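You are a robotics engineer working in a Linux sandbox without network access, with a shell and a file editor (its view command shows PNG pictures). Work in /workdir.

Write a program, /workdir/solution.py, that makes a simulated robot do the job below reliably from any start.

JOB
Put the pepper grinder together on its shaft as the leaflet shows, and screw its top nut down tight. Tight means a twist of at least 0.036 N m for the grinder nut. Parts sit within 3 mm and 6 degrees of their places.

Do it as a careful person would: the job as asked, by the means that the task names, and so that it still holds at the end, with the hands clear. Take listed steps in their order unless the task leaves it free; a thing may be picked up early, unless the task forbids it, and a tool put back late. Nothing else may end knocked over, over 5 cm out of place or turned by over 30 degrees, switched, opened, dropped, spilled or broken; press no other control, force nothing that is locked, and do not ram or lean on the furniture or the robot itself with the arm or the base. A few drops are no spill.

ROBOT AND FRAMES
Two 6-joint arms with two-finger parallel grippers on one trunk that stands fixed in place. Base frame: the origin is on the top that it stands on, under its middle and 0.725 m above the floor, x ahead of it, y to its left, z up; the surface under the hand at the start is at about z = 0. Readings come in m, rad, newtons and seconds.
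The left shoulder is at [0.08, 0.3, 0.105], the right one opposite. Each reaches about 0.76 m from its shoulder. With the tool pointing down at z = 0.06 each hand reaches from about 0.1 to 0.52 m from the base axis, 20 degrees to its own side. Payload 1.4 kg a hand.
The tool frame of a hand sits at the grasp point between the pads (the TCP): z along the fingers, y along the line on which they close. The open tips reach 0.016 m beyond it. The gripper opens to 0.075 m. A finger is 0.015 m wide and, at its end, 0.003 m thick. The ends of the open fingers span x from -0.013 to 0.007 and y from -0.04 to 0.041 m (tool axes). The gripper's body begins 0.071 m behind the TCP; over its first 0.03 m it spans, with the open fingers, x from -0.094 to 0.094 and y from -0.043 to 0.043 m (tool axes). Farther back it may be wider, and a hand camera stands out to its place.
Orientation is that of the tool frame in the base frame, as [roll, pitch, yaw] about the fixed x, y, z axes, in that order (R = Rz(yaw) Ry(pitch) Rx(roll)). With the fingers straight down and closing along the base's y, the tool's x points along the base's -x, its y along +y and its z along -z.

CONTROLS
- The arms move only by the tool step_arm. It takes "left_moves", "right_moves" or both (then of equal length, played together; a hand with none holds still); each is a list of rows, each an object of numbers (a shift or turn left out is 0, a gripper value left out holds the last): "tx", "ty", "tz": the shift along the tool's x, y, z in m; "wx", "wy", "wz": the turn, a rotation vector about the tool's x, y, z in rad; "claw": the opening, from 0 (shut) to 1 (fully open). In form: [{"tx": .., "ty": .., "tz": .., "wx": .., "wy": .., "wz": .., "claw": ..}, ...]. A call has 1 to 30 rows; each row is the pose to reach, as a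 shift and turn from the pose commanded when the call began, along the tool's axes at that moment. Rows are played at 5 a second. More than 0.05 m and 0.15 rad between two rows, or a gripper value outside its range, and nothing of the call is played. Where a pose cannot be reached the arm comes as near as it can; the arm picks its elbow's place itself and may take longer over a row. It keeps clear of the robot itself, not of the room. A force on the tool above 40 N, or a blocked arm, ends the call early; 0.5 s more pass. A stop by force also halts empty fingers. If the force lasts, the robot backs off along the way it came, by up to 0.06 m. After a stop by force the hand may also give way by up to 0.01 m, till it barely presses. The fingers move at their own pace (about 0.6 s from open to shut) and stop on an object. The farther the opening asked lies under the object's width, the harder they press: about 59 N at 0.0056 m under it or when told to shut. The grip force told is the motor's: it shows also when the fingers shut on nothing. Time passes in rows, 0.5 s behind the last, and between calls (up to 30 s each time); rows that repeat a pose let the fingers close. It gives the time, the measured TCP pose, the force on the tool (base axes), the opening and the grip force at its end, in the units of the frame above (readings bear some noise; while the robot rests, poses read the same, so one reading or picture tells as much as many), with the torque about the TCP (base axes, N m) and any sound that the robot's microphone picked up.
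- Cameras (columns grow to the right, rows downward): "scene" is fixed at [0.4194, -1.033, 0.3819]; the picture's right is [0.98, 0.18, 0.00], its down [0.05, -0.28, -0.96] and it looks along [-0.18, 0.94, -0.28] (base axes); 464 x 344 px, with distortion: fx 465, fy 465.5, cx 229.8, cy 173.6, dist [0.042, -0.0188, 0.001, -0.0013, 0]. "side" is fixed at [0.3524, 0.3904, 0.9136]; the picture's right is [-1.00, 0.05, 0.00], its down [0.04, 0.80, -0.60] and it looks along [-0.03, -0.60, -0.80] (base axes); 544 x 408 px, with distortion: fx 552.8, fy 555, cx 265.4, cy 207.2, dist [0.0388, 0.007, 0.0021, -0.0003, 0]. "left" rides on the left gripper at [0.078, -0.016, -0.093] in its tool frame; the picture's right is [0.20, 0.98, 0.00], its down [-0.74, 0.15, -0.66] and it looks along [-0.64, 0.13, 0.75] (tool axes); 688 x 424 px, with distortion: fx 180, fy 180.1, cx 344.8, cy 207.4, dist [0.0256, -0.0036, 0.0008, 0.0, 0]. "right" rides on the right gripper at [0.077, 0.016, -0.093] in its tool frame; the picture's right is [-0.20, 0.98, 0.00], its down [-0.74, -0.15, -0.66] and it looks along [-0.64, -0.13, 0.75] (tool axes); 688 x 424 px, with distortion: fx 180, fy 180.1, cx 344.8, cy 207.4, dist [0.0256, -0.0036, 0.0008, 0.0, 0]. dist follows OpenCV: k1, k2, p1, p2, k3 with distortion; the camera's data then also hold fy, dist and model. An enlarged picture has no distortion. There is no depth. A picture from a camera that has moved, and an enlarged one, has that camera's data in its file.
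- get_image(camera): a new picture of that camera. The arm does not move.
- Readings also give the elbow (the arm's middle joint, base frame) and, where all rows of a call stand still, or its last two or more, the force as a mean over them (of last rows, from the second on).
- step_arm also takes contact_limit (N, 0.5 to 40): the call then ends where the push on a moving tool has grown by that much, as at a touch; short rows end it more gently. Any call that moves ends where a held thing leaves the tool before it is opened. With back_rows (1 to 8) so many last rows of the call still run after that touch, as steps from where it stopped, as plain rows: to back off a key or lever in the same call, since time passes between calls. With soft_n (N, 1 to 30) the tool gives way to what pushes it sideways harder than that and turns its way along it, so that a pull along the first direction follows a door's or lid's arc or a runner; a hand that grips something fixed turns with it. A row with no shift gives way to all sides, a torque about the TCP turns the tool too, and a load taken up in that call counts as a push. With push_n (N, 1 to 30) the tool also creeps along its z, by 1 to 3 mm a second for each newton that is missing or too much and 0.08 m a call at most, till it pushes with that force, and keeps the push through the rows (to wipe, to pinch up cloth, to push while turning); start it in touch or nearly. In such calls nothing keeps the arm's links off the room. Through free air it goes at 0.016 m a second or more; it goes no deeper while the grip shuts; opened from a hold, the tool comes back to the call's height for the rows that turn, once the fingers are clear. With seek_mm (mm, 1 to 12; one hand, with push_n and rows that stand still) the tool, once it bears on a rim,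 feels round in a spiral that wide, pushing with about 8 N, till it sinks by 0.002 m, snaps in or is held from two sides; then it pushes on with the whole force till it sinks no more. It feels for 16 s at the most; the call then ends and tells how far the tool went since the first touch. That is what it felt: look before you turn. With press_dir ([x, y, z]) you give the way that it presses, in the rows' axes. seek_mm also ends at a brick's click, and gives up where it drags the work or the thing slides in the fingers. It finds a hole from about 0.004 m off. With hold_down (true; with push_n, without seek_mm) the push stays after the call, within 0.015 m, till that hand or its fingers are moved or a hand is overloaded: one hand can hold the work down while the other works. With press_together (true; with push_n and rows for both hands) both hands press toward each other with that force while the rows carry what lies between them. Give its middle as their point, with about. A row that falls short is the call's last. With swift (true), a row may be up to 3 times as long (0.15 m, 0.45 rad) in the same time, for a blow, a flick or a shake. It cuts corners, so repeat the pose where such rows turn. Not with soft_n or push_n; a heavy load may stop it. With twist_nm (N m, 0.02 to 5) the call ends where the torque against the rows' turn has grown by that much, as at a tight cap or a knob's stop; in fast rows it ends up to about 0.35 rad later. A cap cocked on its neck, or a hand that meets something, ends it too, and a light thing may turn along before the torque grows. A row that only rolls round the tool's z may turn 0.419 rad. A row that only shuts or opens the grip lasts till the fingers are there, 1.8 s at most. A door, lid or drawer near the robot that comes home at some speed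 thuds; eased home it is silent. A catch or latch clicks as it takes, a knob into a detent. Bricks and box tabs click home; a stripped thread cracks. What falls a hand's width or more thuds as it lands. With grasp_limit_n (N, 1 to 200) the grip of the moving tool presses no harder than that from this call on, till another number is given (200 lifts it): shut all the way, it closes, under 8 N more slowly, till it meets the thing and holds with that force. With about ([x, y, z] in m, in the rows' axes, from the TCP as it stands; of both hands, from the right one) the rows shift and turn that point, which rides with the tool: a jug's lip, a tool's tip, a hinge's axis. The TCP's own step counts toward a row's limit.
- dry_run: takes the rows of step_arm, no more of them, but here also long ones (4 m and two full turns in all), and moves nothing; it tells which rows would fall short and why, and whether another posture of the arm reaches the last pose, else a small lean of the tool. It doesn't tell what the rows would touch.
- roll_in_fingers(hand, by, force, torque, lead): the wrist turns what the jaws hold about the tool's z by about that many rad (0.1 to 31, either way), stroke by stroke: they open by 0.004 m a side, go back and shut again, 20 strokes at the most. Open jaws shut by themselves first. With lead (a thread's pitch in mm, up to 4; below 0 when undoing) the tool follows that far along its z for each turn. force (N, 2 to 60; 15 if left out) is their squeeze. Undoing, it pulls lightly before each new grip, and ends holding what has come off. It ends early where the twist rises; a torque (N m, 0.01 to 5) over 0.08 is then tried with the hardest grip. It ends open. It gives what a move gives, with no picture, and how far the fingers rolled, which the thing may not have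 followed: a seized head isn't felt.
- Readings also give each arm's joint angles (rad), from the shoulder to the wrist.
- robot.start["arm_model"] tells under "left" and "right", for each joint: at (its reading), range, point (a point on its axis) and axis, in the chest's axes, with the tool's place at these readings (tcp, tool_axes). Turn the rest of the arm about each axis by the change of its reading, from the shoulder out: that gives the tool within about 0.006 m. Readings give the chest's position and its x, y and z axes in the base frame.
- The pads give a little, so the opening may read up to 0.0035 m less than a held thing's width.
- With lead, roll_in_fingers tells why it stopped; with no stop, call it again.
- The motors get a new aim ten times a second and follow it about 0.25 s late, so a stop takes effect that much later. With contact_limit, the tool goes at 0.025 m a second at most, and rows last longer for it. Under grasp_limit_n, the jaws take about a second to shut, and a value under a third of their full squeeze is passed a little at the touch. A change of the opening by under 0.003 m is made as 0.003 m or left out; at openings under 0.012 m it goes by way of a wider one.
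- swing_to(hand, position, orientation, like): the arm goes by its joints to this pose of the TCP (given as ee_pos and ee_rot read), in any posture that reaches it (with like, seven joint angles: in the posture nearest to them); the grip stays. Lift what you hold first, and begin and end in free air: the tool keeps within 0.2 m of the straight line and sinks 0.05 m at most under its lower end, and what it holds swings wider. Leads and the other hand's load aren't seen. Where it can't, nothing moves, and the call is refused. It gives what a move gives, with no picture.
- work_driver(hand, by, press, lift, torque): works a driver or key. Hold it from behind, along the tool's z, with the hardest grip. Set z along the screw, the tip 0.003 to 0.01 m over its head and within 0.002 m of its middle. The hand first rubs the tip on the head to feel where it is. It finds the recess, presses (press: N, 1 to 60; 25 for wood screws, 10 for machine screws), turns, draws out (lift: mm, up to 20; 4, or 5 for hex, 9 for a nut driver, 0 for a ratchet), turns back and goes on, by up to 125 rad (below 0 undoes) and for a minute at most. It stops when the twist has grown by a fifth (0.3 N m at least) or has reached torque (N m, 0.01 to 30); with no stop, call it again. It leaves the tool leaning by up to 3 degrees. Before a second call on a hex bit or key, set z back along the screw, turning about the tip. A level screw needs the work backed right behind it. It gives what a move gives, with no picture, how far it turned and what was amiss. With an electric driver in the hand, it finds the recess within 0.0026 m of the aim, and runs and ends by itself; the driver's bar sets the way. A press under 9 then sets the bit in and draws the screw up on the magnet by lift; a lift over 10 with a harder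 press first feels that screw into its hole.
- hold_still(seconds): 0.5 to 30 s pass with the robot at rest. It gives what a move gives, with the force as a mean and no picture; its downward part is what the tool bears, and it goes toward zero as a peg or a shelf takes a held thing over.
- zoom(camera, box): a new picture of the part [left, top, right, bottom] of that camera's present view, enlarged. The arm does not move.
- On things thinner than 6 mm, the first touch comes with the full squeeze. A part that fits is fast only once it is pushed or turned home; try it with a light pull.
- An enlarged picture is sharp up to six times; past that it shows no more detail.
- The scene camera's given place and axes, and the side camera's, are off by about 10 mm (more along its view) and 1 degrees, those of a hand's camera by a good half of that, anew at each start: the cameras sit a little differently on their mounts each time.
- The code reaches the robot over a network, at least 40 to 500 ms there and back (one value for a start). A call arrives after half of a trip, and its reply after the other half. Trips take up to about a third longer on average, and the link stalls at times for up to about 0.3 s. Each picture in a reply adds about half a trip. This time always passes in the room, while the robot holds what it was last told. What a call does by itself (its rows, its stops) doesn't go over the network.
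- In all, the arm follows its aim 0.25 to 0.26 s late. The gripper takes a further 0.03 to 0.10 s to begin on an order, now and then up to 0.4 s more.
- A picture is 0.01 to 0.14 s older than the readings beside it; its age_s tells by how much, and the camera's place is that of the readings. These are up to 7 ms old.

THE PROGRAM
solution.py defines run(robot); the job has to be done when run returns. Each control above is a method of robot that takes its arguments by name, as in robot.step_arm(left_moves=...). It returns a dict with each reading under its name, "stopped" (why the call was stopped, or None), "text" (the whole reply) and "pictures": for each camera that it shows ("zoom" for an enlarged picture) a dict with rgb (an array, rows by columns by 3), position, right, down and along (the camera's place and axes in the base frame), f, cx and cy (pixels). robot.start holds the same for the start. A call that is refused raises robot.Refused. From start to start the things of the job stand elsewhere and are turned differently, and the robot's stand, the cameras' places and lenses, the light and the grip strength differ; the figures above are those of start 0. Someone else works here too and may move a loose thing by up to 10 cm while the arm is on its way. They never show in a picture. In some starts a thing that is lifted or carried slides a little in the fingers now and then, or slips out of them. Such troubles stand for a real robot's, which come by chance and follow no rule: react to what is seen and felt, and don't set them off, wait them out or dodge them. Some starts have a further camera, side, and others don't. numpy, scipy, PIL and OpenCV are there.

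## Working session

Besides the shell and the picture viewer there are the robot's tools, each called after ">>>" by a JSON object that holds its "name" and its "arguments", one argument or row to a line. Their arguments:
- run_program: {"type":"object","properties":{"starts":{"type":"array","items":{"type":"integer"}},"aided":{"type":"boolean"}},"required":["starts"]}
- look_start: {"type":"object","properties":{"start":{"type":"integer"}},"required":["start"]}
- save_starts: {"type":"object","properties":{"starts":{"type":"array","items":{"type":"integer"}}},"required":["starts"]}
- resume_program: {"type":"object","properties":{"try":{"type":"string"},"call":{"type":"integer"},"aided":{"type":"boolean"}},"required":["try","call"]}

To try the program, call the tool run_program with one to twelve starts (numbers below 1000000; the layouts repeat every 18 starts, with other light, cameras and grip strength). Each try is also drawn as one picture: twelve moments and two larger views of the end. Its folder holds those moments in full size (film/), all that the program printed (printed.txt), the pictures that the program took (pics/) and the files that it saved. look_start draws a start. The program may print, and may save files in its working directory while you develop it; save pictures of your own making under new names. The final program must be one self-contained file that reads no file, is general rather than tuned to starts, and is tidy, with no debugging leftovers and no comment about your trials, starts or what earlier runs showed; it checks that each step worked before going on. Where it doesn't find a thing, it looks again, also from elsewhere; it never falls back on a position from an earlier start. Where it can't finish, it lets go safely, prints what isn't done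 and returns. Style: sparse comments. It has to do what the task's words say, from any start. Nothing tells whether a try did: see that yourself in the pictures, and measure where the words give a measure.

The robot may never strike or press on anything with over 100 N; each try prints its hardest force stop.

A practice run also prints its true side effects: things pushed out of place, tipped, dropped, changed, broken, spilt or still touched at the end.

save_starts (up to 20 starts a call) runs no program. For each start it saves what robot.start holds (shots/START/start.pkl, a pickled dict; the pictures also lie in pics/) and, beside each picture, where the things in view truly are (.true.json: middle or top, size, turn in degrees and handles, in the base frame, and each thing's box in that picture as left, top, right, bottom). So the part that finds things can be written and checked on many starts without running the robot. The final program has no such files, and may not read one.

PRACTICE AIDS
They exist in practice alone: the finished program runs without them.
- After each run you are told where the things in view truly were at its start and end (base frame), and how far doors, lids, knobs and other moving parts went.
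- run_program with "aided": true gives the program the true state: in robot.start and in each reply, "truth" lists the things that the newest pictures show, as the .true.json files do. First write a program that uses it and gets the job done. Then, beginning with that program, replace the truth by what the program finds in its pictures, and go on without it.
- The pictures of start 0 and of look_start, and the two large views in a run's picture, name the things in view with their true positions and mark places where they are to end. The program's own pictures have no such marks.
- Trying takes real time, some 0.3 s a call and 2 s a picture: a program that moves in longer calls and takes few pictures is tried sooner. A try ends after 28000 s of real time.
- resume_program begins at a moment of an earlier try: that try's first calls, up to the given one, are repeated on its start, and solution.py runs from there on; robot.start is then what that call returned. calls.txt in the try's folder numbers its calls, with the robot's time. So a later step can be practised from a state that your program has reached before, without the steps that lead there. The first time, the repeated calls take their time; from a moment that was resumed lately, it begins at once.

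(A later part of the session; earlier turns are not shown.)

>>> {"name": "run_program", "arguments": {
  "starts": [0,19,2,21,4,23,6,25,8,27,10,29],
  "aided": true
}}

```text
start 0: the program ran to its end; ended at 111 s after 70 calls; force stops 0; side effects: none; picture: runs/016_start0/film.png
truly, at the start (base frame, m): grinding cone middle [0.371, -0.392, 0.022], turned 109.0 degrees; grinding ring middle [0.518, -0.272, 0.021], turned 83.0 degrees; grinder barrel middle [0.255, -0.075, 0.05], turned 110.0 degrees; shaft guide middle [0.356, -0.278, 0.02], turned -123.0 degrees; drive collar middle [0.374, -0.042, 0.02], turned -102.0 degrees; grinder head middle [0.438, -0.18, 0.028], turned -60.0 degrees; grinder nut middle [0.281, -0.32, 0.021], turned -179.0 degrees; grinder foot middle [0.332, -0.163, 0.08], turned -45.0 degrees; grinder board middle [0.325, -0.17, 0.006], turned -45.0 degrees; utility room door lever middle [0.416, 0.549, 0.296], turned to -0.0 degrees (shut 0.0, open 40.0); grinder leaflet middle [0.537, 0.018, 0.133], turned -47.0 degrees
truly, at the end (base frame, m): grinding cone middle [0.371, -0.392, 0.022], turned 109.0 degrees; grinding ring middle [0.518, -0.272, 0.021], turned 83.0 degrees; grinder barrel middle [0.255, -0.075, 0.05], turned 110.0 degrees; shaft guide middle [0.356, -0.278, 0.02], turned -123.0 degrees; drive collar middle [0.374, -0.042, 0.02], turned -102.0 degrees; grinder head middle [0.438, -0.18, 0.028], turned -60.0 degrees; grinder nut middle [0.281, -0.32, 0.021], turned -179.0 degrees; grinder foot middle [0.332, -0.163, 0.08], turned -45.0 degrees; grinder board middle [0.325, -0.17, 0.006], turned -45.0 degrees; utility room door lever middle [0.416, 0.549, 0.296], turned to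 -0.0 degrees (shut 0.0, open 40.0); grinder leaflet middle [0.537, 0.018, 0.133], turned -47.0 degrees
truly, parts that move: utility room door lever turns from 0 (shut) to 40 (open) degrees: -0 at the start, -0 to -0 on the way, -0 at the end
survey [ 0.07 -0.17  0.26] [ 0.73  0.47 -0.5 ] (0.8123646894488722, 181)
survey [ 0.21 -0.41  0.27] [ 0.81  0.32 -0.48] (0.7474171100079562, 158)
survey [ 0.26 -0.26  0.23] [ 0.86  0.46 -0.22] (0.7850484289749897, 204)
survey [ 0.24 -0.14  0.27] [ 0.08  0.91 -0.4 ] (0.8709347767253601, 209)
survey [ 0.26 -0.16  0.26] [ 0.57 -0.72 -0.39] (0.7934520140276679, 207)
survey [-0.02 -0.24  0.24] [ 0.57  0.74 -0.36] (0.7759457622220572, 171)
leaflet [-0.02  5.09  0.   -0.   -0.    0.  ] errors [3.   5.1  0.07] [ 0.18 -1.16  0.35] t 29.344939708709717
foot 0 d 0.22 corr [-0.62 -0.42  0.51 -0.04 -0.11 -0.04] 0.72/193
foot 1 d 0.23 corr [ 0.7  -0.77  0.07 -0.15 -0.02 -0.16] 0.79/187
cone 0 d 0.22 corr [ 0.37  1.08 -0.2   0.16  0.06  0.17] 0.80/544
cone 1 d 0.21 corr [-1.65 -0.24 -0.21  0.04 -0.09  0.1 ] 0.70/173
ring 0 d 0.21 corr [-0.06 -0.23 -0.35  0.05  0.08 -0.08] 0.78/219
ring 1 d 0.21 corr [ 0.32  0.36 -0.18  0.13 -0.08 -0.07] 0.74/596
barrel 0 d 0.20 corr [ 0.17 -0.31  0.07 -0.09  0.02 -0.16] 0.68/299
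barrel 1 d 0.21 corr [ 0.16 -0.41  0.13 -0.03 -0.05  0.03] 0.79/167
guide 0 d 0.21 corr [-0.35  0.02  0.84 -0.08  0.07  0.02] 0.66/166
guide 1 d 0.18 corr [ 0.41  0.97 -0.37  0.06  0.01  0.17] 0.75/742
collar 0 d 0.21 corr [ 0.6  -0.35  0.03  0.03 -0.05 -0.24] 0.73/409
collar 1 d 0.19 corr [ 0.64 -0.84  0.25 -0.02 -0.1  -0.19] 0.75/197
head 0 d 0.21 corr [-0.53  0.27  0.41 -0.02  0.08  0.13] 0.72/197
head 1 d 0.20 corr [ 0.22 -0.2  -0.14 -0.   -0.01 -0.07] 0.74/422
nut 0 d 0.18 corr [-0.77 -0.41  0.2   0.02  0.04 -0.01] 0.68/224
nut 1 d 0.20 corr [ 0.53  0.04 -0.26 -0.02 -0.01  0.09] 0.78/393
done 70 231.96001434326172

start 19: the program ran to its end; ended at 133 s after 70 calls; force stops 0; side effects: none; picture: runs/016_start19/film.png
truly, at the start (base frame, m): grinding cone middle [0.28, -0.141, 0.022], turned -104.0 degrees; grinding ring middle [0.412, -0.223, 0.021], turned -30.0 degrees; grinder barrel middle [0.395, -0.004, 0.05], turned 24.0 degrees; shaft guide middle [0.286, -0.259, 0.02], turned 68.0 degrees; drive collar middle [0.259, 0.13, 0.02], turned -75.0 degrees; grinder head middle [0.448, -0.164, 0.028], turned 117.0 degrees; grinder nut middle [0.139, -0.016, 0.021], turned 45.0 degrees; grinder foot middle [0.332, -0.092, 0.08], turned -45.0 degrees; grinder board middle [0.325, -0.099, 0.006], turned -45.0 degrees; grinder leaflet middle [0.511, 0.106, 0.133], turned -47.0 degrees
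truly, at the end (base frame, m): grinding cone middle [0.28, -0.141, 0.022], turned -104.0 degrees; grinding ring middle [0.412, -0.223, 0.021], turned -30.0 degrees; grinder barrel middle [0.395, -0.004, 0.05], turned 24.0 degrees; shaft guide middle [0.286, -0.259, 0.02], turned 68.0 degrees; drive collar middle [0.259, 0.13, 0.02], turned -75.0 degrees; grinder head middle [0.448, -0.164, 0.028], turned 117.0 degrees; grinder nut middle [0.139, -0.016, 0.021], turned 45.0 degrees; grinder foot middle [0.332, -0.092, 0.08], turned -45.0 degrees; grinder board middle [0.325, -0.099, 0.006], turned -45.0 degrees; utility room door lever middle [0.416, 0.62, 0.296], turned to -0.0 degrees (shut 0.0, open 40.0); grinder leaflet middle [0.511, 0.106, 0.133], turned -47.0 degrees
truly, parts that move: utility room door lever turns from 0 (shut) to 40 (open) degrees: -0 at the start, -0 to -0 on the way, -0 at the end
survey [ 0.2  -0.24  0.26] [ 0.1   0.87 -0.48] (0.7965605875351853, 172)
survey [ 0.19 -0.19  0.27] [ 0.76 -0.48 -0.43] (0.7607660780145611, 179)
survey [ 0.21 -0.12  0.3 ] [ 0.69  0.59 -0.42] (0.7669788844260533, 160)
survey [ 0.16 -0.33  0.28] [ 0.92  0.34 -0.19] (0.7541557006159325, 141)
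survey [ 0.05 -0.12  0.27] [ 0.8   0.39 -0.46] (0.758497321967079, 173)
survey [ 0.4  -0.11  0.25] [ 0.86 -0.34 -0.37] (0.8555638337420218, 558)
leaflet [ 4.78  2.25  0.   -0.   -0.    0.  ] errors [ 8.25  0.55 -0.38] [-0.54  0.03  0.61] t 150.20380544662476
foot 0 d 0.22 corr [ 0.73  0.93  1.48  0.3  -0.14  0.05] 0.76/193
foot 1 d 0.23 corr [ 0.79 -1.39  1.47  0.16  0.22 -0.16] 0.66/195
cone 0 d 0.22 corr [ 0.28 -0.05  0.37  0.06  0.02  0.22] 0.69/169
cone 1 d 0.21 corr [-0.76  1.1   0.12  0.12  0.07  0.25] 0.75/198
ring 0 d 0.21 corr [-0.38 -0.23  0.33  0.01 -0.01 -0.21] 0.73/169
ring 1 d 0.21 corr [ 2.14 -0.81 -0.18 -0.09 -0.2  -0.09] 0.86/603
barrel 0 d 0.20 corr [-1.06  0.31 -0.04  0.08  0.24  0.04] 0.64/327
barrel 1 d 0.21 corr [ 1.16 -1.15  0.72  0.07 -0.11 -0.18] 0.63/204
guide 0 d 0.21 corr [ 0.22  0.76 -0.7   0.17 -0.11  0.22] 0.75/183
guide 1 d 0.18 corr [ 0.47 -0.87  0.36  0.08 -0.25 -0.31] 0.74/723
collar 0 d 0.20 corr [-0.56  0.54  0.42  0.14 -0.01  0.15] 0.79/339
collar 1 d 0.20 corr [ 1.08 -0.61  0.6  -0.08 -0.   -0.07] 0.52/169
head 0 d 0.21 corr [-0.59  1.04 -0.97 -0.11  0.22  0.12] 0.74/170
head 1 d 0.20 corr [ 1.19 -0.83 -0.28 -0.05 -0.12 -0.15] 0.83/740
nut 0 d 0.18 corr [-0.79 -1.26  1.26 -0.03 -0.07 -0.01] 0.81/637
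nut 1 d 0.20 corr [ 0.49 -0.15 -0.08  0.02 -0.02  0.03] 0.67/192
done 70 248.68525624275208

start 2: the program ran to its end; ended at 118 s after 73 calls; force stops 0; side effects: none; picture: runs/016_start2/film.png
truly, at the start (base frame, m): grinding cone middle [0.233, -0.217, 0.022], turned 108.0 degrees; grinding ring middle [0.492, -0.173, 0.021], turned -78.0 degrees; grinder barrel middle [0.183, 0.03, 0.05], turned -124.0 degrees; shaft guide middle [0.418, -0.377, 0.008], turned -71.0 degrees; drive collar middle [0.221, -0.076, 0.02], turned -131.0 degrees; grinder head middle [0.385, -0.103, 0.028], turned -176.0 degrees; grinder nut middle [0.293, -0.364, 0.009], turned -93.0 degrees; grinder foot middle [0.297, -0.127, 0.08], turned -45.0 degrees; grinder board middle [0.29, -0.134, 0.006], turned -45.0 degrees; grinder leaflet middle [0.511, 0.039, 0.133], turned -48.0 degrees
truly, at the end (base frame, m): grinding cone middle [0.233, -0.217, 0.022], turned 108.0 degrees; grinding ring middle [0.492, -0.173, 0.021], turned -78.0 degrees; grinder barrel middle [0.183, 0.03, 0.05], turned -124.0 degrees; shaft guide middle [0.418, -0.377, 0.008], turned -71.0 degrees; drive collar middle [0.221, -0.076, 0.02], turned -131.0 degrees; grinder head middle [0.385, -0.103, 0.028], turned -176.0 degrees; grinder nut middle [0.293, -0.364, 0.009], turned -93.0 degrees; grinder leaflet middle [0.511, 0.039, 0.133], turned -48.0 degrees; utility room door lever middle [0.381, 0.585, 0.296], turned to -0.0 degrees (shut 0.0, open 40.0); grinder foot middle [0.297, -0.127, 0.08], turned -45.0 degrees; grinder board middle [0.29, -0.134, 0.006], turned -45.0 degrees
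truly, parts that move: utility room door lever turns from 0 (shut) to 40 (open) degrees: -0 at the start, -0 to -0 on the way, -0 at the end
survey [ 0.15 -0.12  0.28] [ 0.76  0.35 -0.55] (0.7730967269522606, 162)
survey [ 0.14 -0.45  0.27] [ 0.89  0.04 -0.46] (0.7423986870153003, 140)
survey [-0.04 -0.18  0.27] [ 0.68  0.68 -0.28] (0.6270875621893461, 130)
survey [ 0.32 -0.3   0.27] [ 0.66  0.64 -0.39] (0.8047517678508663, 168)
survey [ 0.21 -0.17  0.28] [ 0.68 -0.48 -0.56] (0.8568345671882763, 177)
survey [ 0.07 -0.21  0.26] [ 0.23  0.87 -0.43] (0.6868102630587348, 153)
leaflet [-0.8   4.71  0.    0.   -0.    0.  ] errors [5.81 9.64 0.95] [-0.01 -0.98 -0.21] t 30.612624406814575
foot 0 d 0.22 corr [-0.66 -0.21  0.75 -0.01 -0.09  0.16] 0.69/193
foot 1 d 0.23 corr [ 0.27 -0.16 -0.   -0.01  0.03 -0.05] 0.78/179
cone 0 d 0.19 corr [-0.2   0.1   0.28  0.1  -0.08  0.31] 0.73/205
cone 1 d 0.21 corr [-0.66 -0.02  0.08  0.09 -0.09  0.03] 0.72/190
ring 0 d 0.21 corr [ 0.26 -1.22 -0.25 -0.05  0.01 -0.2 ] 0.85/235
ring 1 d 0.21 corr [-0.15  0.85 -0.16  0.17  0.    0.04] 0.86/564
barrel 0 d 0.20 corr [ 1.17 -0.13  0.25 -0.02 -0.19 -0.2 ] 0.73/600
barrel 1 d 0.22 corr [-0.18  0.03 -0.37 -0.13 -0.02 -0.2 ] 0.68/188
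guide 0 d 0.21 corr [-0.11 -0.92  0.82 -0.01 -0.15 -0.28] 0.68/155
guide 1 d 0.21 corr [ 0.06  0.72 -0.17  0.13  0.    0.1 ] 0.87/469
collar 0 d 0.20 corr [ 0.6   0.05 -0.13 -0.02 -0.11 -0.1 ] 0.75/309
collar 1 d 0.19 corr [-0.12 -0.56  0.07 -0.11 -0.04  0.1 ] 0.74/188
head 0 d 0.21 corr [-0.15  0.03  0.32  0.05 -0.02  0.04] 0.79/202
head 1 d 0.18 corr [ 0.23  0.17 -0.19  0.02  0.05 -0.02] 0.77/411
nut 0 d 0.22 corr [-0.25  0.51  0.03  0.11  0.03  0.17] 0.78/694
nut 1 d 0.21 corr [-0.41 -0.17 -0.41  0.18  0.03 -0.13] 0.68/163
done 73 236.04427814483643

start 21: the program ran to its end; ended at 110 s after 71 calls; force stops 0; side effects: none; picture: runs/016_start21/film.png
truly, at the start (base frame, m): grinding cone middle [0.268, -0.189, 0.022], turned 29.0 degrees; grinding ring middle [0.544, -0.166, 0.021], turned 96.0 degrees; grinder barrel middle [0.248, 0.207, 0.025], turned 20.0 degrees; shaft guide middle [0.338, -0.256, 0.02], turned -156.0 degrees; drive collar middle [0.287, 0.058, 0.02], turned -133.0 degrees; grinder head middle [0.376, 0.025, 0.028], turned 76.0 degrees; grinder nut middle [0.1, -0.04, 0.021], turned 90.0 degrees; grinder foot middle [0.332, -0.092, 0.08], turned -45.0 degrees; grinder board middle [0.325, -0.099, 0.006], turned -45.0 degrees; grinder leaflet middle [0.558, 0.081, 0.133], turned -46.0 degrees
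truly, at the end (base frame, m): grinding cone middle [0.268, -0.189, 0.022], turned 29.0 degrees; grinding ring middle [0.544, -0.166, 0.021], turned 96.0 degrees; grinder barrel middle [0.248, 0.207, 0.025], turned 20.0 degrees; shaft guide middle [0.338, -0.256, 0.02], turned -156.0 degrees; drive collar middle [0.287, 0.058, 0.02], turned -133.0 degrees; grinder head middle [0.376, 0.025, 0.028], turned 76.0 degrees; grinder nut middle [0.1, -0.04, 0.021], turned 90.0 degrees; grinder foot middle [0.332, -0.092, 0.08], turned -45.0 degrees; grinder board middle [0.325, -0.099, 0.006], turned -45.0 degrees; grinder leaflet middle [0.558, 0.081, 0.133], turned -46.0 degrees
truly, parts that move: utility room door lever turns from 0 (shut) to 40 (open) degrees: -0 at the start, -0 to -0 on the way, -0 at the end
survey [ 0.08 -0.12  0.26] [ 0.74  0.45 -0.5 ] (0.7927571656336203, 172)
survey [ 0.24 -0.38  0.27] [ 0.75  0.46 -0.48] (0.7582438770932034, 159)
survey [ 0.26 -0.1   0.28] [ 0.69  0.48 -0.54] (0.7833071040429592, 172)
survey [ 0.21 -0.18  0.23] [-0.41  0.89 -0.21] (0.7891035419818474, 337)
survey [ 0.3  -0.14  0.26] [ 0.66 -0.63 -0.39] (0.8225274145737701, 254)
survey [ 0.16 -0.22  0.23] [ 0.94  0.28 -0.22] (0.7507331756742309, 170)
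leaflet [ 2.57  3.72  0.   -0.    0.    0.  ] errors [21.25 -3.67  0.17] [ 0.18 -0.9   0.53] t 152.61324954032898
foot 0 d 0.22 corr [ 0.13 -0.24  0.4  -0.   -0.12 -0.17] 0.73/193
foot 1 d 0.23 corr [-0.19 -1.4   0.05 -0.18  0.23 -0.05] 0.77/192
cone 0 d 0.22 corr [-0.22  0.12 -0.06 -0.01  0.04  0.26] 0.79/189
cone 1 d 0.21 corr [-0.75 -0.22  0.12  0.19 -0.2  -0.17] 0.76/191
ring 0 d 0.21 corr [-0.22  0.77 -0.72 -0.14  0.14  0.17] 0.72/230
ring 1 d 0.21 corr [ 0.09 -0.58 -0.28 -0.03  0.   -0.17] 0.76/519
barrel 0 d 0.24 corr [ 0.3   0.07  0.14  0.04 -0.07  0.02] 0.85/107
barrel 1 d 0.26 corr [-1.05 -0.39 -0.85 -0.26  0.04  0.14] 0.68/164
guide 0 d 0.21 corr [-0.18 -0.    0.66  0.06 -0.12 -0.1 ] 0.78/202
guide 1 d 0.18 corr [-0.01  0.45  0.18  0.14 -0.03  0.04] 0.75/684
collar 0 d 0.20 corr [ 0.77 -0.24  0.13 -0.06 -0.1  -0.21] 0.75/642
collar 1 d 0.19 corr [ 0.23 -1.03 -0.36 -0.26  0.06 -0.08] 0.73/176
head 0 d 0.21 corr [-0.1  -0.35 -0.37 -0.09  0.1  -0.07] 0.75/294
head 1 d 0.19 corr [ 0.31 -0.05  0.34  0.06 -0.12 -0.09] 0.73/326
nut 0 d 0.20 corr [ 0.47 -0.19  0.17 -0.1  -0.02 -0.27] 0.83/654
nut 1 d 0.21 corr [-0.59 -0.49 -0.24 -0.03  0.01  0.04] 0.79/194
done 71 230.98419833183289

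start 4: the program ran to its end; ended at 137 s after 75 calls; force stops 0; side effects: none; picture: runs/016_start4/film.png
truly, at the start (base frame, m): grinding cone middle [0.409, -0.371, 0.022], turned -13.0 degrees; grinding ring middle [0.505, -0.165, 0.021], turned -121.0 degrees; grinder barrel middle [0.221, -0.025, 0.05], turned -172.0 degrees; shaft guide middle [0.361, -0.302, 0.02], turned -5.0 degrees; drive collar middle [0.429, -0.059, 0.02], turned -79.0 degrees; grinder head middle [0.33, -0.049, 0.028], turned 18.0 degrees; grinder nut middle [0.336, -0.175, 0.021], turned -136.0 degrees; grinder foot middle [0.368, -0.127, 0.08], turned -45.0 degrees; grinder board middle [0.361, -0.134, 0.006], turned -45.0 degrees; grinder leaflet middle [0.565, 0.048, 0.133], turned -46.0 degrees
truly, at the end (base frame, m): grinding cone middle [0.409, -0.371, 0.022], turned -13.0 degrees; grinding ring middle [0.505, -0.165, 0.021], turned -121.0 degrees; grinder barrel middle [0.221, -0.025, 0.05], turned -172.0 degrees; shaft guide middle [0.361, -0.302, 0.02], turned -5.0 degrees; drive collar middle [0.429, -0.059, 0.02], turned -79.0 degrees; grinder head middle [0.33, -0.049, 0.028], turned 18.0 degrees; grinder nut middle [0.336, -0.175, 0.021], turned -136.0 degrees; grinder foot middle [0.368, -0.127, 0.08], turned -45.0 degrees; grinder board middle [0.361, -0.134, 0.006], turned -45.0 degrees; grinder leaflet middle [0.565, 0.048, 0.133], turned -46.0 degrees
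truly, parts that move: utility room door lever turns from 0 (shut) to 40 (open) degrees: -0 at the start, -0 to -0 on the way, -0 at the end
survey [ 0.2  -0.34  0.29] [ 0.7   0.68 -0.22] (0.7539866276770746, 132)
survey [ 0.19 -0.44  0.22] [ 0.83  0.55 -0.08] (0.6913538050070914, 153)
survey [ 0.12 -0.12  0.26] [ 0.86  0.35 -0.37] (0.8395570219865024, 171)
survey [ 0.19 -0.21  0.25] [-0.33  0.9  -0.28] (0.6914909075450418, 278)
survey [ 0.16 -0.28  0.26] [ 0.86 -0.27 -0.43] (0.8163185983478282, 158)
survey [ 0.38 -0.39  0.26] [ 0.75  0.6  -0.3 ] (0.8495122751353509, 154)
leaflet [ -0.2    5.24   0.     0.     0.   -17.45] errors [9.06 5.16 0.85] [-0.18 -0.8  -0.44] t 30.814905643463135
foot 0 d 0.22 corr [-0.5  -0.31  0.59  0.    0.01 -0.14] 0.81/194
foot 1 d 0.23 corr [ 1.36 -0.18  1.54  0.31 -0.06 -0.28] 0.75/181
cone 0 d 0.22 corr [ 0.04  0.11  0.25  0.07 -0.09  0.03] 0.74/170
cone 1 d 0.21 corr [ 1.29  0.64  0.09  0.03 -0.31 -0.02] 0.60/377
ring 0 d 0.21 corr [-0.73 -1.72  0.98 -0.04  0.12 -0.19] 0.85/221
ring 1 d 0.21 corr [-0.11  0.47  0.43  0.15 -0.02 -0.05] 0.72/349
barrel 0 d 0.20 corr [ 0.71 -0.22  0.62 -0.09 -0.15 -0.26] 0.75/403
barrel 1 d 0.21 corr [-0.48 -0.19  0.13  0.07 -0.06  0.17] 0.83/166
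guide 0 d 0.21 corr [ 0.33 -0.17  0.67  0.03  0.   -0.02] 0.69/153
guide 1 d 0.21 corr [ 0.75  0.32 -0.52  0.01 -0.08  0.04] 0.82/300
collar 0 d 0.20 corr [-0.24 -0.93  0.7  -0.01  0.05 -0.27] 0.83/435
collar 1 d 0.19 corr [-0.16  0.3   0.35  0.04  0.13 -0.  ] 0.71/223
head 0 d 0.21 corr [-0.19  1.48 -0.12  0.   -0.04  0.23] 0.75/268
head 1 d 0.18 corr [ 0.11 -0.09  0.2   0.03  0.   -0.03] 0.79/211
nut 0 d 0.21 corr [ 0.03  0.15  0.47 -0.02 -0.1   0.11] 0.72/178
nut 1 d 0.20 corr [ 0.51  0.63 -0.45  0.13 -0.02  0.03] 0.78/199
done 75 254.0313024520874

start 23: the program ran to its end; ended at 126 s after 73 calls; force stops 0; side effects: none; picture: runs/016_start23/film.png
truly, at the start (base frame, m): grinding cone middle [0.416, -0.368, 0.022], turned -98.0 degrees; grinding ring middle [0.576, -0.216, 0.021], turned 165.0 degrees; grinder barrel middle [0.325, -0.004, 0.05], turned 27.0 degrees; shaft guide middle [0.325, -0.339, 0.02], turned -69.0 degrees; drive collar middle [0.251, -0.131, 0.02], turned -169.0 degrees; grinder head middle [0.378, -0.066, 0.028], turned -8.0 degrees; grinder nut middle [0.289, -0.265, 0.021], turned 160.0 degrees; grinder foot middle [0.368, -0.198, 0.08], turned -45.0 degrees; grinder board middle [0.361, -0.205, 0.006], turned -45.0 degrees; grinder leaflet middle [0.562, -0.004, 0.133], turned -45.0 degrees
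truly, at the end (base frame, m): grinding cone middle [0.416, -0.368, 0.022], turned -98.0 degrees; grinding ring middle [0.576, -0.216, 0.021], turned 165.0 degrees; grinder barrel middle [0.325, -0.004, 0.05], turned 27.0 degrees; shaft guide middle [0.325, -0.339, 0.02], turned -69.0 degrees; drive collar middle [0.251, -0.131, 0.02], turned -169.0 degrees; grinder head middle [0.378, -0.066, 0.028], turned -8.0 degrees; grinder nut middle [0.289, -0.265, 0.021], turned 160.0 degrees; grinder foot middle [0.368, -0.198, 0.08], turned -45.0 degrees; grinder board middle [0.361, -0.205, 0.006], turned -45.0 degrees; grinder leaflet middle [0.562, -0.004, 0.133], turned -45.0 degrees
truly, parts that move: utility room door lever turns from 0 (shut) to 40 (open) degrees: -0 at the start, -0 to -0 on the way, -0 at the end
survey [ 0.08 -0.2   0.27] [ 0.81  0.32 -0.49] (0.7799794508944289, 164)
survey [ 0.29 -0.39  0.26] [ 0.76  0.62 -0.21] (0.6919649170147248, 156)
survey [ 0.34 -0.28  0.27] [ 0.37 -0.8  -0.47] (0.8476103637434245, 276)
survey [ 0.13 -0.37  0.24] [ 0.96  0.18 -0.21] (0.7442053447564033, 160)
survey [ 0.23 -0.18  0.26] [ 0.36  0.85 -0.39] (0.7149621992931369, 193)
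survey [ 0.22 -0.09  0.25] [ 0.74 -0.55 -0.39] (0.774192865937021, 158)
leaflet [-5.48  1.6   0.   -0.    0.    0.  ] errors [-4.92  2.88 -0.44] [-0.01 -1.31  0.07] t 31.059855222702026
foot 0 d 0.22 corr [-1.47 -0.27  1.07 -0.09  0.03  0.  ] 0.71/207
foot 1 d 0.23 corr [ 1.18 -0.56  0.32  0.08  0.04 -0.35] 0.75/182
cone 0 d 0.22 corr [-0.54  0.08 -0.65  0.03  0.01 -0.12] 0.71/192
cone 1 d 0.23 corr [ 0.64  0.83 -0.07  0.2  -0.08  0.03] 0.75/572
ring 0 d 0.20 corr [-0.21  1.7   0.06  0.19  0.03  0.07] 0.72/299
ring 1 d 0.21 corr [-0.82  0.44  1.39  0.06  0.02 -0.01] 0.74/497
barrel 0 d 0.20 corr [ 0.85 -1.33 -0.72 -0.06  0.07 -0.29] 0.58/490
barrel 1 d 0.21 corr [ 1.06 -0.62 -0.19 -0.08 -0.1  -0.19] 0.63/156
guide 0 d 0.21 corr [-0.64  0.41 -0.67  0.27 -0.05 -0.02] 0.71/173
guide 1 d 0.18 corr [ 0.93  0.47  0.41 -0.   -0.23  0.06] 0.81/664
collar 0 d 0.20 corr [-0.63 -1.06  0.23 -0.23 -0.03 -0.27] 0.66/198
collar 1 d 0.19 corr [ 0.52  0.05  0.08  0.05 -0.09 -0.02] 0.63/169
head 0 d 0.21 corr [-0.52  0.3   0.18 -0.06  0.12  0.02] 0.68/364
head 1 d 0.18 corr [ 0.88 -0.3  -0.47  0.02 -0.04 -0.14] 0.70/214
nut 0 d 0.21 corr [-0.5  -0.47  0.21 -0.05 -0.13 -0.11] 0.73/197
nut 1 d 0.23 corr [ 0.84 -0.02 -0.45 -0.06 -0.03 -0.02] 0.78/185
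done 73 245.59541869163513

start 6: the program ran to its end; ended at 108 s after 71 calls; force stops 0; side effects: none; picture: runs/016_start6/film.png
truly, at the start (base frame, m): grinding cone middle [0.378, -0.051, 0.022], turned 26.0 degrees; grinding ring middle [0.651, 0.079, 0.021], turned 167.0 degrees; grinder barrel middle [0.341, 0.114, 0.05], turned -85.0 degrees; shaft guide middle [0.501, -0.084, 0.02], turned -88.0 degrees; drive collar middle [0.275, 0.22, 0.008], turned -141.0 degrees; grinder head middle [0.507, 0.158, 0.028], turned 67.0 degrees; grinder nut middle [0.416, -0.104, 0.009], turned -99.0 degrees; grinder leaflet middle [0.449, 0.349, 0.133], turned -1.0 degrees; grinder foot middle [0.45, 0.07, 0.08], turned 0.0 degrees; grinder board middle [0.45, 0.06, 0.006], turned 0.0 degrees
truly, at the end (base frame, m): grinding cone middle [0.378, -0.051, 0.022], turned 26.0 degrees; grinding ring middle [0.651, 0.079, 0.021], turned 167.0 degrees; grinder barrel middle [0.341, 0.114, 0.05], turned -85.0 degrees; shaft guide middle [0.501, -0.084, 0.02], turned -88.0 degrees; drive collar middle [0.275, 0.22, 0.008], turned -141.0 degrees; grinder head middle [0.507, 0.158, 0.028], turned 67.0 degrees; grinder nut middle [0.416, -0.104, 0.009], turned -99.0 degrees; grinder leaflet middle [0.449, 0.349, 0.133], turned -1.0 degrees; grinder foot middle [0.45, 0.07, 0.08], turned 0.0 degrees; grinder board middle [0.45, 0.06, 0.006], turned 0.0 degrees
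survey [ 0.25 -0.22  0.27] [ 0.57  0.77 -0.27] (0.7079848849429963, 151)
survey [ 0.08 -0.12  0.27] [ 0.88  0.23 -0.41] (0.7353050042573986, 135)
survey [ 0.3  -0.05  0.28] [ 0.79  0.55 -0.27] (0.7727556451432785, 150)
survey [ 0.43 -0.2   0.26] [ 0.78  0.62 -0.08] (0.7433798465449108, 147)
survey [0.21 0.03 0.24] [ 0.93  0.18 -0.34] (0.7750019322043209, 150)
survey [ 0.11 -0.19  0.26] [ 0.55  0.69 -0.48] (0.6842435555071211, 128)
leaflet [ 2.7 -2.5  0.   0.   0.   0. ] errors [ 8.02 -4.7  -0.9 ] [ 0.16 -1.01 -0.11] t 148.91007041931152
foot 0 d 0.22 corr [ 0.16 -0.23  0.66  0.12 -0.02  0.05] 0.74/184
foot 1 d 0.19 corr [-0.67  0.69  0.78 -0.1   0.23  0.12] 0.59/241
cone 0 d 0.22 corr [ 0.82 -0.82  0.02 -0.02 -0.14 -0.03] 0.68/164
cone 1 d 0.21 corr [-0.58 -0.42  0.74  0.16  0.06 -0.09] 0.68/191
ring 0 d 0.26 corr [-0.23 -0.6  -0.11 -0.01  0.15 -0.19] 0.72/365
ring 1 d 0.37 corr [-0.67  1.61 -0.43  0.23  0.03  0.34] 0.74/232
barrel 0 d 0.20 corr [ 0.1  -0.87  0.58 -0.14  0.17  0.04] 0.72/164
barrel 1 d 0.25 corr [-1.3  -0.79  0.81 -0.15  0.07  0.05] 0.66/188
guide 0 d 0.21 corr [ 0.32 -0.07  0.26  0.1  -0.14 -0.13] 0.68/186
guide 1 d 0.18 corr [-0.17  0.43  0.65  0.15 -0.03  0.13] 0.64/583
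collar 0 d 0.31 corr [ 0.06 -0.41  0.16 -0.05  0.09 -0.22] 0.74/188
collar 1 d 0.25 corr [-0.47  0.51  0.82  0.18  0.07  0.06] 0.61/171
head 0 d 0.28 corr [ 0.69 -0.43 -0.12 -0.02 -0.04 -0.14] 0.77/232
head 1 d 0.27 corr [-0.88 -0.57  0.87 -0.02  0.15  0.17] 0.60/234
nut 0 d 0.21 corr [ 0.63  1.07  0.14  0.19 -0.07  0.13] 0.67/181
nut 1 d 0.21 corr [-0.09 -0.95  1.03 -0.03 -0.02  0.05] 0.68/299
done 71 238.12532567977905

start 25: the program did not end by itself; ended at 50 s after 34 calls; force stops 0; side effects: none; picture: runs/016_start25/film.png
truly, at the start (base frame, m): grinding cone middle [0.279, -0.202, 0.022], turned -124.0 degrees; grinding ring middle [0.5, -0.153, 0.021], turned 28.0 degrees; grinder barrel middle [0.457, -0.078, 0.05], turned 86.0 degrees; shaft guide middle [0.394, -0.316, 0.02], turned 13.0 degrees; drive collar middle [0.412, 0.017, 0.02], turned -31.0 degrees; grinder head middle [0.313, -0.078, 0.028], turned 156.0 degrees; grinder nut middle [0.499, -0.408, 0.009], turned -95.0 degrees; grinder foot middle [0.403, -0.163, 0.08], turned -45.0 degrees; grinder board middle [0.396, -0.17, 0.006], turned -45.0 degrees; grinder leaflet middle [0.541, 0.068, 0.133], turned -44.0 degrees
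truly, at the end (base frame, m): grinding cone middle [0.279, -0.202, 0.022], turned -124.0 degrees; grinding ring middle [0.5, -0.153, 0.021], turned 28.0 degrees; grinder barrel middle [0.457, -0.078, 0.05], turned 86.0 degrees; shaft guide middle [0.394, -0.316, 0.02], turned 13.0 degrees; drive collar middle [0.412, 0.017, 0.02], turned -31.0 degrees; grinder head middle [0.313, -0.078, 0.028], turned 156.0 degrees; grinder nut middle [0.499, -0.408, 0.009], turned -95.0 degrees; grinder foot middle [0.403, -0.163, 0.08], turned -45.0 degrees; grinder leaflet middle [0.541, 0.068, 0.133], turned -44.0 degrees; grinder board middle [0.396, -0.17, 0.006], turned -45.0 degrees
truly, parts that move: utility room door lever turns from 0 (shut) to 40 (open) degrees: -0 at the start, -0 to -0 on the way, -0 at the end
survey [ 0.11 -0.17  0.27] [ 0.83  0.26 -0.49] (0.8039343012107937, 158)
survey [ 0.36 -0.27  0.24] [ 0.75  0.6  -0.27] (0.7770794057413818, 203)
survey [ 0.26 -0.49  0.25] [ 0.83  0.48 -0.26] (0.7769166496114621, 152)
survey [ 0.2  -0.33  0.23] [ 0.9   0.39 -0.19] (0.7697937178100129, 161)
survey [ 0.15 -0.19  0.26] [-0.16  0.87 -0.46] (0.8529348919368355, 224)
survey [ 0.36 -0.16  0.24] [ 0.69 -0.71 -0.16] (0.8568845939436478, 323)
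leaflet [ 6.89  1.1   0.   -0.    0.    0.  ] errors [ 3.55 -3.46 -0.03] [ 0.26 -1.03  0.06] t 27.551006317138672
foot 0 d 0.22 corr [-0.12 -0.35  0.27 -0.02  0.04 -0.19] 0.78/203
foot 1 d 0.23 corr [ 0.52  0.15  0.05 -0.08 -0.21 -0.06] 0.70/191
cone 0 d 0.20 corr [-0.47  0.6   0.49  0.12 -0.04  0.26] 0.76/186
cone 1 d 0.22 corr [-0.53 -0.36  0.3  -0.23  0.22 -0.12] 0.74/169
ring 0 d 0.21 corr [-0.54 -0.44  0.55 -0.05  0.06 -0.01] 0.72/254
ring 1 d 0.21 corr [ 0.32 -0.06 -0.78  0.01  0.02 -0.03] 0.76/318

start 8: the program ran to its end; ended at 131 s after 71 calls; force stops 0; side effects: none; picture: runs/016_start8/film.png
truly, at the start (base frame, m): grinding cone middle [0.161, -0.145, 0.022], turned -63.0 degrees; grinding ring middle [0.344, -0.228, 0.021], turned 166.0 degrees; grinder barrel middle [0.229, -0.014, 0.05], turned 17.0 degrees; shaft guide middle [0.217, -0.197, 0.02], turned 57.0 degrees; drive collar middle [0.379, 0.02, 0.008], turned -47.0 degrees; grinder head middle [0.497, -0.179, 0.028], turned -1.0 degrees; grinder nut middle [0.278, -0.349, 0.009], turned 21.0 degrees; grinder foot middle [0.297, -0.127, 0.08], turned -45.0 degrees; grinder board middle [0.29, -0.134, 0.006], turned -45.0 degrees; grinder leaflet middle [0.492, 0.068, 0.133], turned -47.0 degrees
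truly, at the end (base frame, m): grinding cone middle [0.161, -0.145, 0.022], turned -63.0 degrees; grinding ring middle [0.344, -0.228, 0.021], turned 166.0 degrees; grinder barrel middle [0.229, -0.014, 0.05], turned 17.0 degrees; shaft guide middle [0.217, -0.197, 0.02], turned 57.0 degrees; drive collar middle [0.379, 0.02, 0.008], turned -47.0 degrees; grinder head middle [0.497, -0.179, 0.028], turned -1.0 degrees; grinder nut middle [0.278, -0.349, 0.009], turned 21.0 degrees; grinder foot middle [0.297, -0.127, 0.08], turned -45.0 degrees; grinder board middle [0.29, -0.134, 0.006], turned -45.0 degrees; grinder leaflet middle [0.492, 0.068, 0.133], turned -47.0 degrees
truly, parts that move: utility room door lever turns from 0 (shut) to 40 (open) degrees: -0 at the start, -0 to -0 on the way, -0 at the end
survey [ 0.05 -0.15  0.27] [ 0.67  0.56 -0.49] (0.7052399347069188, 154)
survey [ 0.16 -0.33  0.27] [ 0.88 -0.01 -0.47] (0.7790908560697868, 153)
survey [ 0.29 -0.37  0.25] [ 0.6   0.73 -0.32] (0.6915629066166024, 154)
survey [ 0.14 -0.15  0.27] [ 0.14  0.87 -0.47] (0.8532845821412559, 168)
survey [ 0.22 -0.23  0.27] [ 0.63 -0.63 -0.46] (0.7249197446160194, 227)
survey [ 0.08 -0.03  0.28] [ 0.78  0.48 -0.4 ] (0.7483306114302366, 150)
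leaflet [ 2.93 -1.82 -0.    0.   -0.   17.45] errors [-8.56 -7.19  0.84] [ 0.07 -1.11  0.32] t 30.736740112304688
foot 0 d 0.22 corr [-1.26 -1.05  1.07 -0.07 -0.01  0.08] 0.66/194
foot 1 d 0.23 corr [ 0.52 -0.51 -0.6  -0.12 -0.   -0.2 ] 0.75/193
cone 0 d 0.19 corr [-1.24 -1.15  0.4   0.27 -0.13  0.06] 0.70/199
cone 1 d 0.21 corr [ 0.41  0.13 -0.34  0.07 -0.08 -0.09] 0.74/195
ring 0 d 0.21 corr [-0.56 -0.25  0.29 -0.07  0.05 -0.01] 0.69/176
ring 1 d 0.21 corr [ 0.08 -0.1  -0.22  0.02  0.04 -0.04] 0.71/335
barrel 0 d 0.20 corr [ 0.62 -0.38 -0.11  0.11 -0.04 -0.17] 0.70/434
barrel 1 d 0.21 corr [ 0.73 -0.49 -0.02 -0.12  0.05 -0.07] 0.71/173
guide 0 d 0.21 corr [-0.21  0.05 -0.33  0.17 -0.19  0.12] 0.71/187
guide 1 d 0.18 corr [ 0.11  0.25 -0.27 -0.07 -0.06  0.12] 0.72/217
collar 0 d 0.19 corr [-0.32 -0.07 -0.32 -0.03  0.02  0.02] 0.72/276
collar 1 d 0.21 corr [-0.5   0.16  0.09  0.04  0.02  0.12] 0.72/467
head 0 d 0.20 corr [-0.07 -0.09 -0.16 -0.03  0.   -0.01] 0.71/457
head 1 d 0.22 corr [-0.15  0.05 -0.39 -0.06  0.08  0.06] 0.75/339
nut 0 d 0.20 corr [-0.69 -0.27 -0.51  0.2  -0.17 -0.14] 0.64/174
nut 1 d 0.21 corr [-0.07  0.05 -0.17  0.01  0.04 -0.03] 0.80/426
done 71 245.43341875076294

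start 27: the program ran to its end; ended at 109 s after 76 calls; force stops 0; side effects: none; picture: runs/016_start27/film.png
truly, at the start (base frame, m): grinding cone middle [0.359, -0.432, 0.01], turned -29.0 degrees; grinding ring middle [0.506, -0.304, 0.021], turned 121.0 degrees; grinder barrel middle [0.314, -0.107, 0.05], turned 83.0 degrees; shaft guide middle [0.508, -0.42, 0.02], turned 13.0 degrees; drive collar middle [0.405, -0.008, 0.008], turned 136.0 degrees; grinder head middle [0.477, -0.19, 0.028], turned -57.0 degrees; grinder nut middle [0.385, -0.51, 0.009], turned 133.0 degrees; utility room door lever middle [0.487, 0.479, 0.296], turned to -0.0 degrees (shut 0.0, open 40.0); grinder leaflet middle [0.597, -0.039, 0.133], turned -45.0 degrees; grinder board middle [0.396, -0.24, 0.006], turned -45.0 degrees; grinder foot middle [0.403, -0.233, 0.08], turned -45.0 degrees
truly, at the end (base frame, m): grinding cone middle [0.359, -0.432, 0.01], turned -29.0 degrees; grinding ring middle [0.506, -0.304, 0.021], turned 121.0 degrees; grinder barrel middle [0.314, -0.107, 0.05], turned 83.0 degrees; shaft guide middle [0.508, -0.42, 0.02], turned 13.0 degrees; drive collar middle [0.405, -0.008, 0.008], turned 136.0 degrees; grinder head middle [0.477, -0.19, 0.028], turned -57.0 degrees; grinder nut middle [0.385, -0.51, 0.009], turned 133.0 degrees; utility room door lever middle [0.487, 0.479, 0.296], turned to -0.0 degrees (shut 0.0, open 40.0); grinder foot middle [0.403, -0.233, 0.08], turned -45.0 degrees; grinder board middle [0.396, -0.24, 0.006], turned -45.0 degrees; grinder leaflet middle [0.597, -0.039, 0.133], turned -45.0 degrees
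truly, parts that move: utility room door lever turns from 0 (shut) to 40 (open) degrees: -0 at the start, -0 to -0 on the way, -0 at the end
survey [ 0.1  -0.22  0.26] [ 0.88  0.1  -0.46] (0.7537208812583134, 152)
survey [ 0.32 -0.28  0.3 ] [ 0.91  0.06 -0.42] (0.7984108607048752, 159)
survey [ 0.11 -0.04  0.24] [ 0.95 -0.21 -0.24] (0.8022987978682496, 155)
survey [ 0.16 -0.39  0.23] [ 0.98 -0.08 -0.2 ] (0.6776321985738998, 151)
survey [ 0.3  -0.52  0.24] [ 0.85  0.47 -0.22] (0.6259944176981633, 152)
survey [ 0.43 -0.24  0.23] [ 0.83 -0.53 -0.15] (0.7421417414407556, 638)
leaflet [ 5.11 -1.98  0.   -0.    0.   17.45] errors [-3.91 -3.96 -0.33] [ 0.01 -0.95  0.15] t 32.23724412918091
foot 0 d 0.22 corr [-0.4  -0.52 -0.08 -0.03 -0.03 -0.15] 0.67/210
foot 1 d 0.23 corr [ 0.77 -0.51  0.98  0.03 -0.27 -0.11] 0.75/187
cone 0 d 0.21 corr [ 0.37  0.01 -0.79  0.02  0.03  0.05] 0.71/285
cone 1 d 0.23 corr [-0.11  0.88 -0.22  0.17 -0.02  0.14] 0.63/134
ring 0 d 0.21 corr [-1.04 -0.93  1.2  -0.04  0.13 -0.09] 0.72/219
ring 1 d 0.21 corr [-0.09  0.85  0.49  0.11 -0.12  0.05] 0.70/371
barrel 0 d 0.20 corr [-0.17 -0.09 -0.04 -0.03  0.07 -0.06] 0.65/309
barrel 1 d 0.21 corr [ 0.68 -0.01  0.34  0.09 -0.22 -0.07] 0.79/148
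guide 0 d 0.20 corr [-0.78  1.02 -0.39  0.26  0.17 -0.02] 0.73/603
guide 1 d 0.21 corr [-0.19  0.71 -0.21  0.    0.11  0.12] 0.67/200
collar 0 d 0.20 corr [-0.31 -0.43 -0.42 -0.14  0.1  -0.02] 0.87/492
collar 1 d 0.21 corr [-0.55 -0.54  0.05  0.14  0.22 -0.23] 0.86/258
head 0 d 0.21 corr [-0.22 -0.57  0.65 -0.2  -0.06  0.09] 0.76/254
head 1 d 0.20 corr [ 0.48 -0.33  0.09  0.06 -0.07 -0.13] 0.76/248
nut 0 d 0.21 corr [-0.25  0.4  -0.2   0.15  0.   -0.03] 0.64/227
nut 1 d 0.21 corr [ 0.38  0.52 -0.29  0.07 -0.03  0.01] 0.82/163
done 76 240.12259554862976

start 10: the program ran to its end; ended at 104 s after 73 calls; force stops 0; side effects: none; picture: runs/016_start10/film.png
truly, at the start (base frame, m): grinding cone middle [0.336, -0.298, 0.022], turned 163.0 degrees; grinding ring middle [0.473, -0.2, 0.021], turned -115.0 degrees; grinder barrel middle [0.332, -0.182, 0.05], turned -10.0 degrees; shaft guide middle [0.429, -0.374, 0.02], turned 138.0 degrees; drive collar middle [0.349, -0.017, 0.02], turned 139.0 degrees; grinder head middle [0.585, -0.228, 0.028], turned 150.0 degrees; grinder nut middle [0.165, -0.175, 0.021], turned 65.0 degrees; grinder foot middle [0.403, -0.233, 0.08], turned -45.0 degrees; grinder board middle [0.396, -0.24, 0.006], turned -45.0 degrees; utility room door lever middle [0.487, 0.479, 0.296], turned to -0.0 degrees (shut 0.0, open 40.0); grinder leaflet middle [0.589, -0.029, 0.133], turned -45.0 degrees
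truly, at the end (base frame, m): grinding cone middle [0.336, -0.298, 0.022], turned 163.0 degrees; grinding ring middle [0.473, -0.2, 0.021], turned -115.0 degrees; grinder barrel middle [0.332, -0.182, 0.05], turned -10.0 degrees; shaft guide middle [0.429, -0.374, 0.02], turned 138.0 degrees; drive collar middle [0.349, -0.017, 0.02], turned 139.0 degrees; grinder head middle [0.585, -0.228, 0.028], turned 150.0 degrees; grinder nut middle [0.165, -0.175, 0.021], turned 65.0 degrees; utility room door lever middle [0.487, 0.479, 0.296], turned to -0.0 degrees (shut 0.0, open 40.0); grinder foot middle [0.403, -0.233, 0.08], turned -45.0 degrees; grinder board middle [0.396, -0.24, 0.006], turned -45.0 degrees; grinder leaflet middle [0.589, -0.029, 0.133], turned -45.0 degrees
truly, parts that move: utility room door lever turns from 0 (shut) to 40 (open) degrees: -0 at the start, -0 to -0 on the way, -0 at the end
survey [ 0.1  -0.21  0.27] [ 0.86  0.15 -0.49] (0.8138420271164333, 158)
survey [ 0.29 -0.28  0.23] [ 0.73  0.63 -0.26] (0.7742986891426903, 197)
survey [ 0.38 -0.22  0.24] [ 0.3  -0.92 -0.27] (0.8523703256286945, 279)
survey [ 0.14 -0.37  0.24] [ 0.97  0.14 -0.21] (0.7549243670916267, 158)
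survey [ 0.23 -0.54  0.25] [ 0.94  0.13 -0.33] (0.7624777710487359, 142)
survey [0.2  0.02 0.25] [ 0.93 -0.25 -0.28] (0.7687994869469403, 153)
leaflet [13.1  -4.93  0.   -0.   -0.   34.91] errors [ 4.28  7.39 -0.05] [-0.05 -1.15 -0.02] t 30.243468761444092
foot 0 d 0.22 corr [ 0.49 -0.33  0.22 -0.08 -0.08 -0.17] 0.78/213
foot 1 d 0.23 corr [-0.04 -0.06  0.91  0.07  0.12 -0.03] 0.75/190
cone 0 d 0.22 corr [ 0.51  0.02 -0.27 -0.07 -0.07  0.07] 0.77/206
cone 1 d 0.21 corr [-0.03 -0.02 -0.12  0.13 -0.06 -0.04] 0.76/194
ring 0 d 0.22 corr [ 0.39 -0.98 -0.15 -0.05  0.08 -0.2 ] 0.73/193
ring 1 d 0.21 corr [-0.52 -0.43  0.32 -0.04  0.08 -0.03] 0.72/257
barrel 0 d 0.18 corr [ 0.46 -0.01  0.12  0.04 -0.03 -0.05] 0.77/203
barrel 1 d 0.21 corr [-0.39  0.22  0.03 -0.02 -0.    0.12] 0.68/207
guide 0 d 0.21 corr [-0.24 -0.18 -0.09  0.02 -0.03 -0.14] 0.70/187
guide 1 d 0.18 corr [-0.07  0.06  0.17  0.13 -0.03 -0.01] 0.86/630
collar 0 d 0.20 corr [ 0.72 -0.78 -0.22 -0.05  0.02 -0.28] 0.87/513
collar 1 d 0.19 corr [-0.73  0.28  0.04 -0.04 -0.05 -0.09] 0.66/158
head 0 d 0.20 corr [-0.07 -0.43 -0.25 -0.02  0.07 -0.11] 0.71/548
head 1 d 0.20 corr [-0.92  1.   -0.36 -0.    0.18  0.14] 0.71/408
nut 0 d 0.20 corr [ 0.15  0.06  0.34 -0.03 -0.13 -0.  ] 0.66/267
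nut 1 d 0.23 corr [-0.04  0.16  0.43  0.1  -0.08  0.04] 0.76/149
done 73 227.92827439308167

start 29: the program ran to its end; ended at 157 s after 69 calls; force stops 0; side effects: none; picture: runs/016_start29/film.png
truly, at the start (base frame, m): grinding cone middle [0.229, -0.028, 0.022], turned 169.0 degrees; grinding ring middle [0.393, -0.249, 0.021], turned 42.0 degrees; grinder barrel middle [0.431, 0.088, 0.05], turned 115.0 degrees; shaft guide middle [0.263, -0.319, 0.008], turned 142.0 degrees; drive collar middle [0.431, -0.061, 0.02], turned -97.0 degrees; grinder head middle [0.296, 0.026, 0.028], turned -14.0 degrees; grinder nut middle [0.24, 0.031, 0.021], turned -51.0 degrees; grinder foot middle [0.32, -0.05, 0.08], turned -90.0 degrees; grinder board middle [0.31, -0.05, 0.006], turned -90.0 degrees; grinder leaflet middle [0.591, -0.012, 0.133], turned -93.0 degrees
truly, at the end (base frame, m): grinding cone middle [0.229, -0.028, 0.022], turned 169.0 degrees; grinding ring middle [0.393, -0.249, 0.021], turned 42.0 degrees; grinder barrel middle [0.431, 0.088, 0.05], turned 115.0 degrees; shaft guide middle [0.263, -0.319, 0.008], turned 142.0 degrees; drive collar middle [0.431, -0.061, 0.02], turned -97.0 degrees; grinder head middle [0.296, 0.026, 0.028], turned -14.0 degrees; grinder nut middle [0.24, 0.031, 0.021], turned -51.0 degrees; grinder foot middle [0.32, -0.05, 0.08], turned -90.0 degrees; grinder board middle [0.31, -0.05, 0.006], turned -90.0 degrees; grinder leaflet middle [0.591, -0.012, 0.133], turned -93.0 degrees
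survey [ 0.1  -0.21  0.27] [ 0.75  0.39 -0.53] (0.77618844925917, 161)
survey [ 0.25 -0.02  0.25] [ 0.93 -0.06 -0.37] (0.7410778851355138, 201)
survey [ 0.33 -0.04  0.25] [-0.17  0.93 -0.33] (0.6976015877343245, 336)
survey [ 0.17 -0.37  0.27] [ 0.8   0.45 -0.39] (0.7836165000667281, 158)
survey [ 0.26 -0.23  0.24] [-0.11  0.94 -0.33] (0.7403406411598293, 165)
survey [ 0.16 -0.05  0.25] [ 0.86 -0.32 -0.39] (0.7511275367487612, 172)
leaflet [ 0.39 -3.05 -0.   -0.   -0.   17.45] errors [ 17.51 -11.07   1.01] [ 0.37 -0.54  0.38] t 30.109905004501343
foot 0 d 0.22 corr [-0.25  0.45  0.61  0.02  0.03  0.05] 0.73/202
foot 1 d 0.23 corr [ 0.15 -0.   -0.31 -0.2   0.05 -0.03] 0.74/209
cone 0 d 0.22 corr [ 0.37  0.42 -0.44  0.07  0.1  -0.04] 0.75/205
cone 1 d 0.20 corr [-0.49  0.31 -0.32  0.06 -0.16  0.01] 0.74/194
ring 0 d 0.21 corr [ 0.57 -0.47  0.01 -0.05 -0.16 -0.1 ] 0.76/176
ring 1 d 0.21 corr [ 0.52  0.5   1.01  0.12 -0.29  0.01] 0.79/676
barrel 0 d 0.21 corr [ 0.44 -0.46 -1.01 -0.19  0.03 -0.02] 0.52/533
barrel 1 d 0.22 corr [-0.33  0.17 -0.6  -0.01  0.1  -0.  ] 0.73/463
guide 0 d 0.21 corr [ 0.57 -1.3   0.64 -0.1  -0.16  0.05] 0.75/164
guide 1 d 0.21 corr [ 0.24  1.13 -0.45  0.06 -0.08  0.05] 0.79/411
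collar 0 d 0.20 corr [ 0.33 -0.34 -0.05 -0.01 -0.09 -0.14] 0.64/320
collar 1 d 0.19 corr [ 0.04 -0.7   0.03 -0.1   0.03 -0.11] 0.81/380
head 0 d 0.21 corr [-0.26 -0.43  0.43 -0.14 -0.02 -0.07] 0.70/260
head 1 d 0.20 corr [-1.24  0.53  0.16  0.02  0.06  0.3 ] 0.71/200
nut 0 d 0.21 corr [ 0.41 -0.16 -0.45 -0.06 -0.02 -0.15] 0.74/280
nut 1 d 0.21 corr [ 0.69 -0.77 -0.66 -0.2  -0.04 -0.12] 0.74/179
done 69 257.52904629707336
```

```bash
cd /workdir && tail -3 runs/016_start25/calls.txt | cut -c1-200; ls runs/016_start25 runs/016_start0; free -m; dmesg 2>/dev/null | tail -3; cat /sys/fs/cgroup/memory.events 2>/dev/null; cat /sys/fs/cgroup/memory.max /sys/fs/cgroup/memory.peak; df -h /workdir | tail -1; du -sh runs; /usr/bin/time -v python dev/fake.py 0 2>&1 | grep -E 'Maximum res|Elapsed'
```

```text
32 46.2 s get_image
33 46.4 s zoom
34 50.0 s step_arm
runs/016_start0:
calls.txt
data.pkl
film
film.png
pics
printed.txt
solution.py

runs/016_start25:
calls.txt
film
film.png
pics
printed.txt
solution.py
               total        used        free      shared  buff/cache   available
Mem:            3984         357        3452          13         396        3627
Swap:              0           0           0
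/dev/vda        252G  2.8G   79G   4% /
949M	runscat: /sys/fs/cgroup/memory.max: No such file or directory
cat: /sys/fs/cgroup/memory.peak: No such file or directory
```

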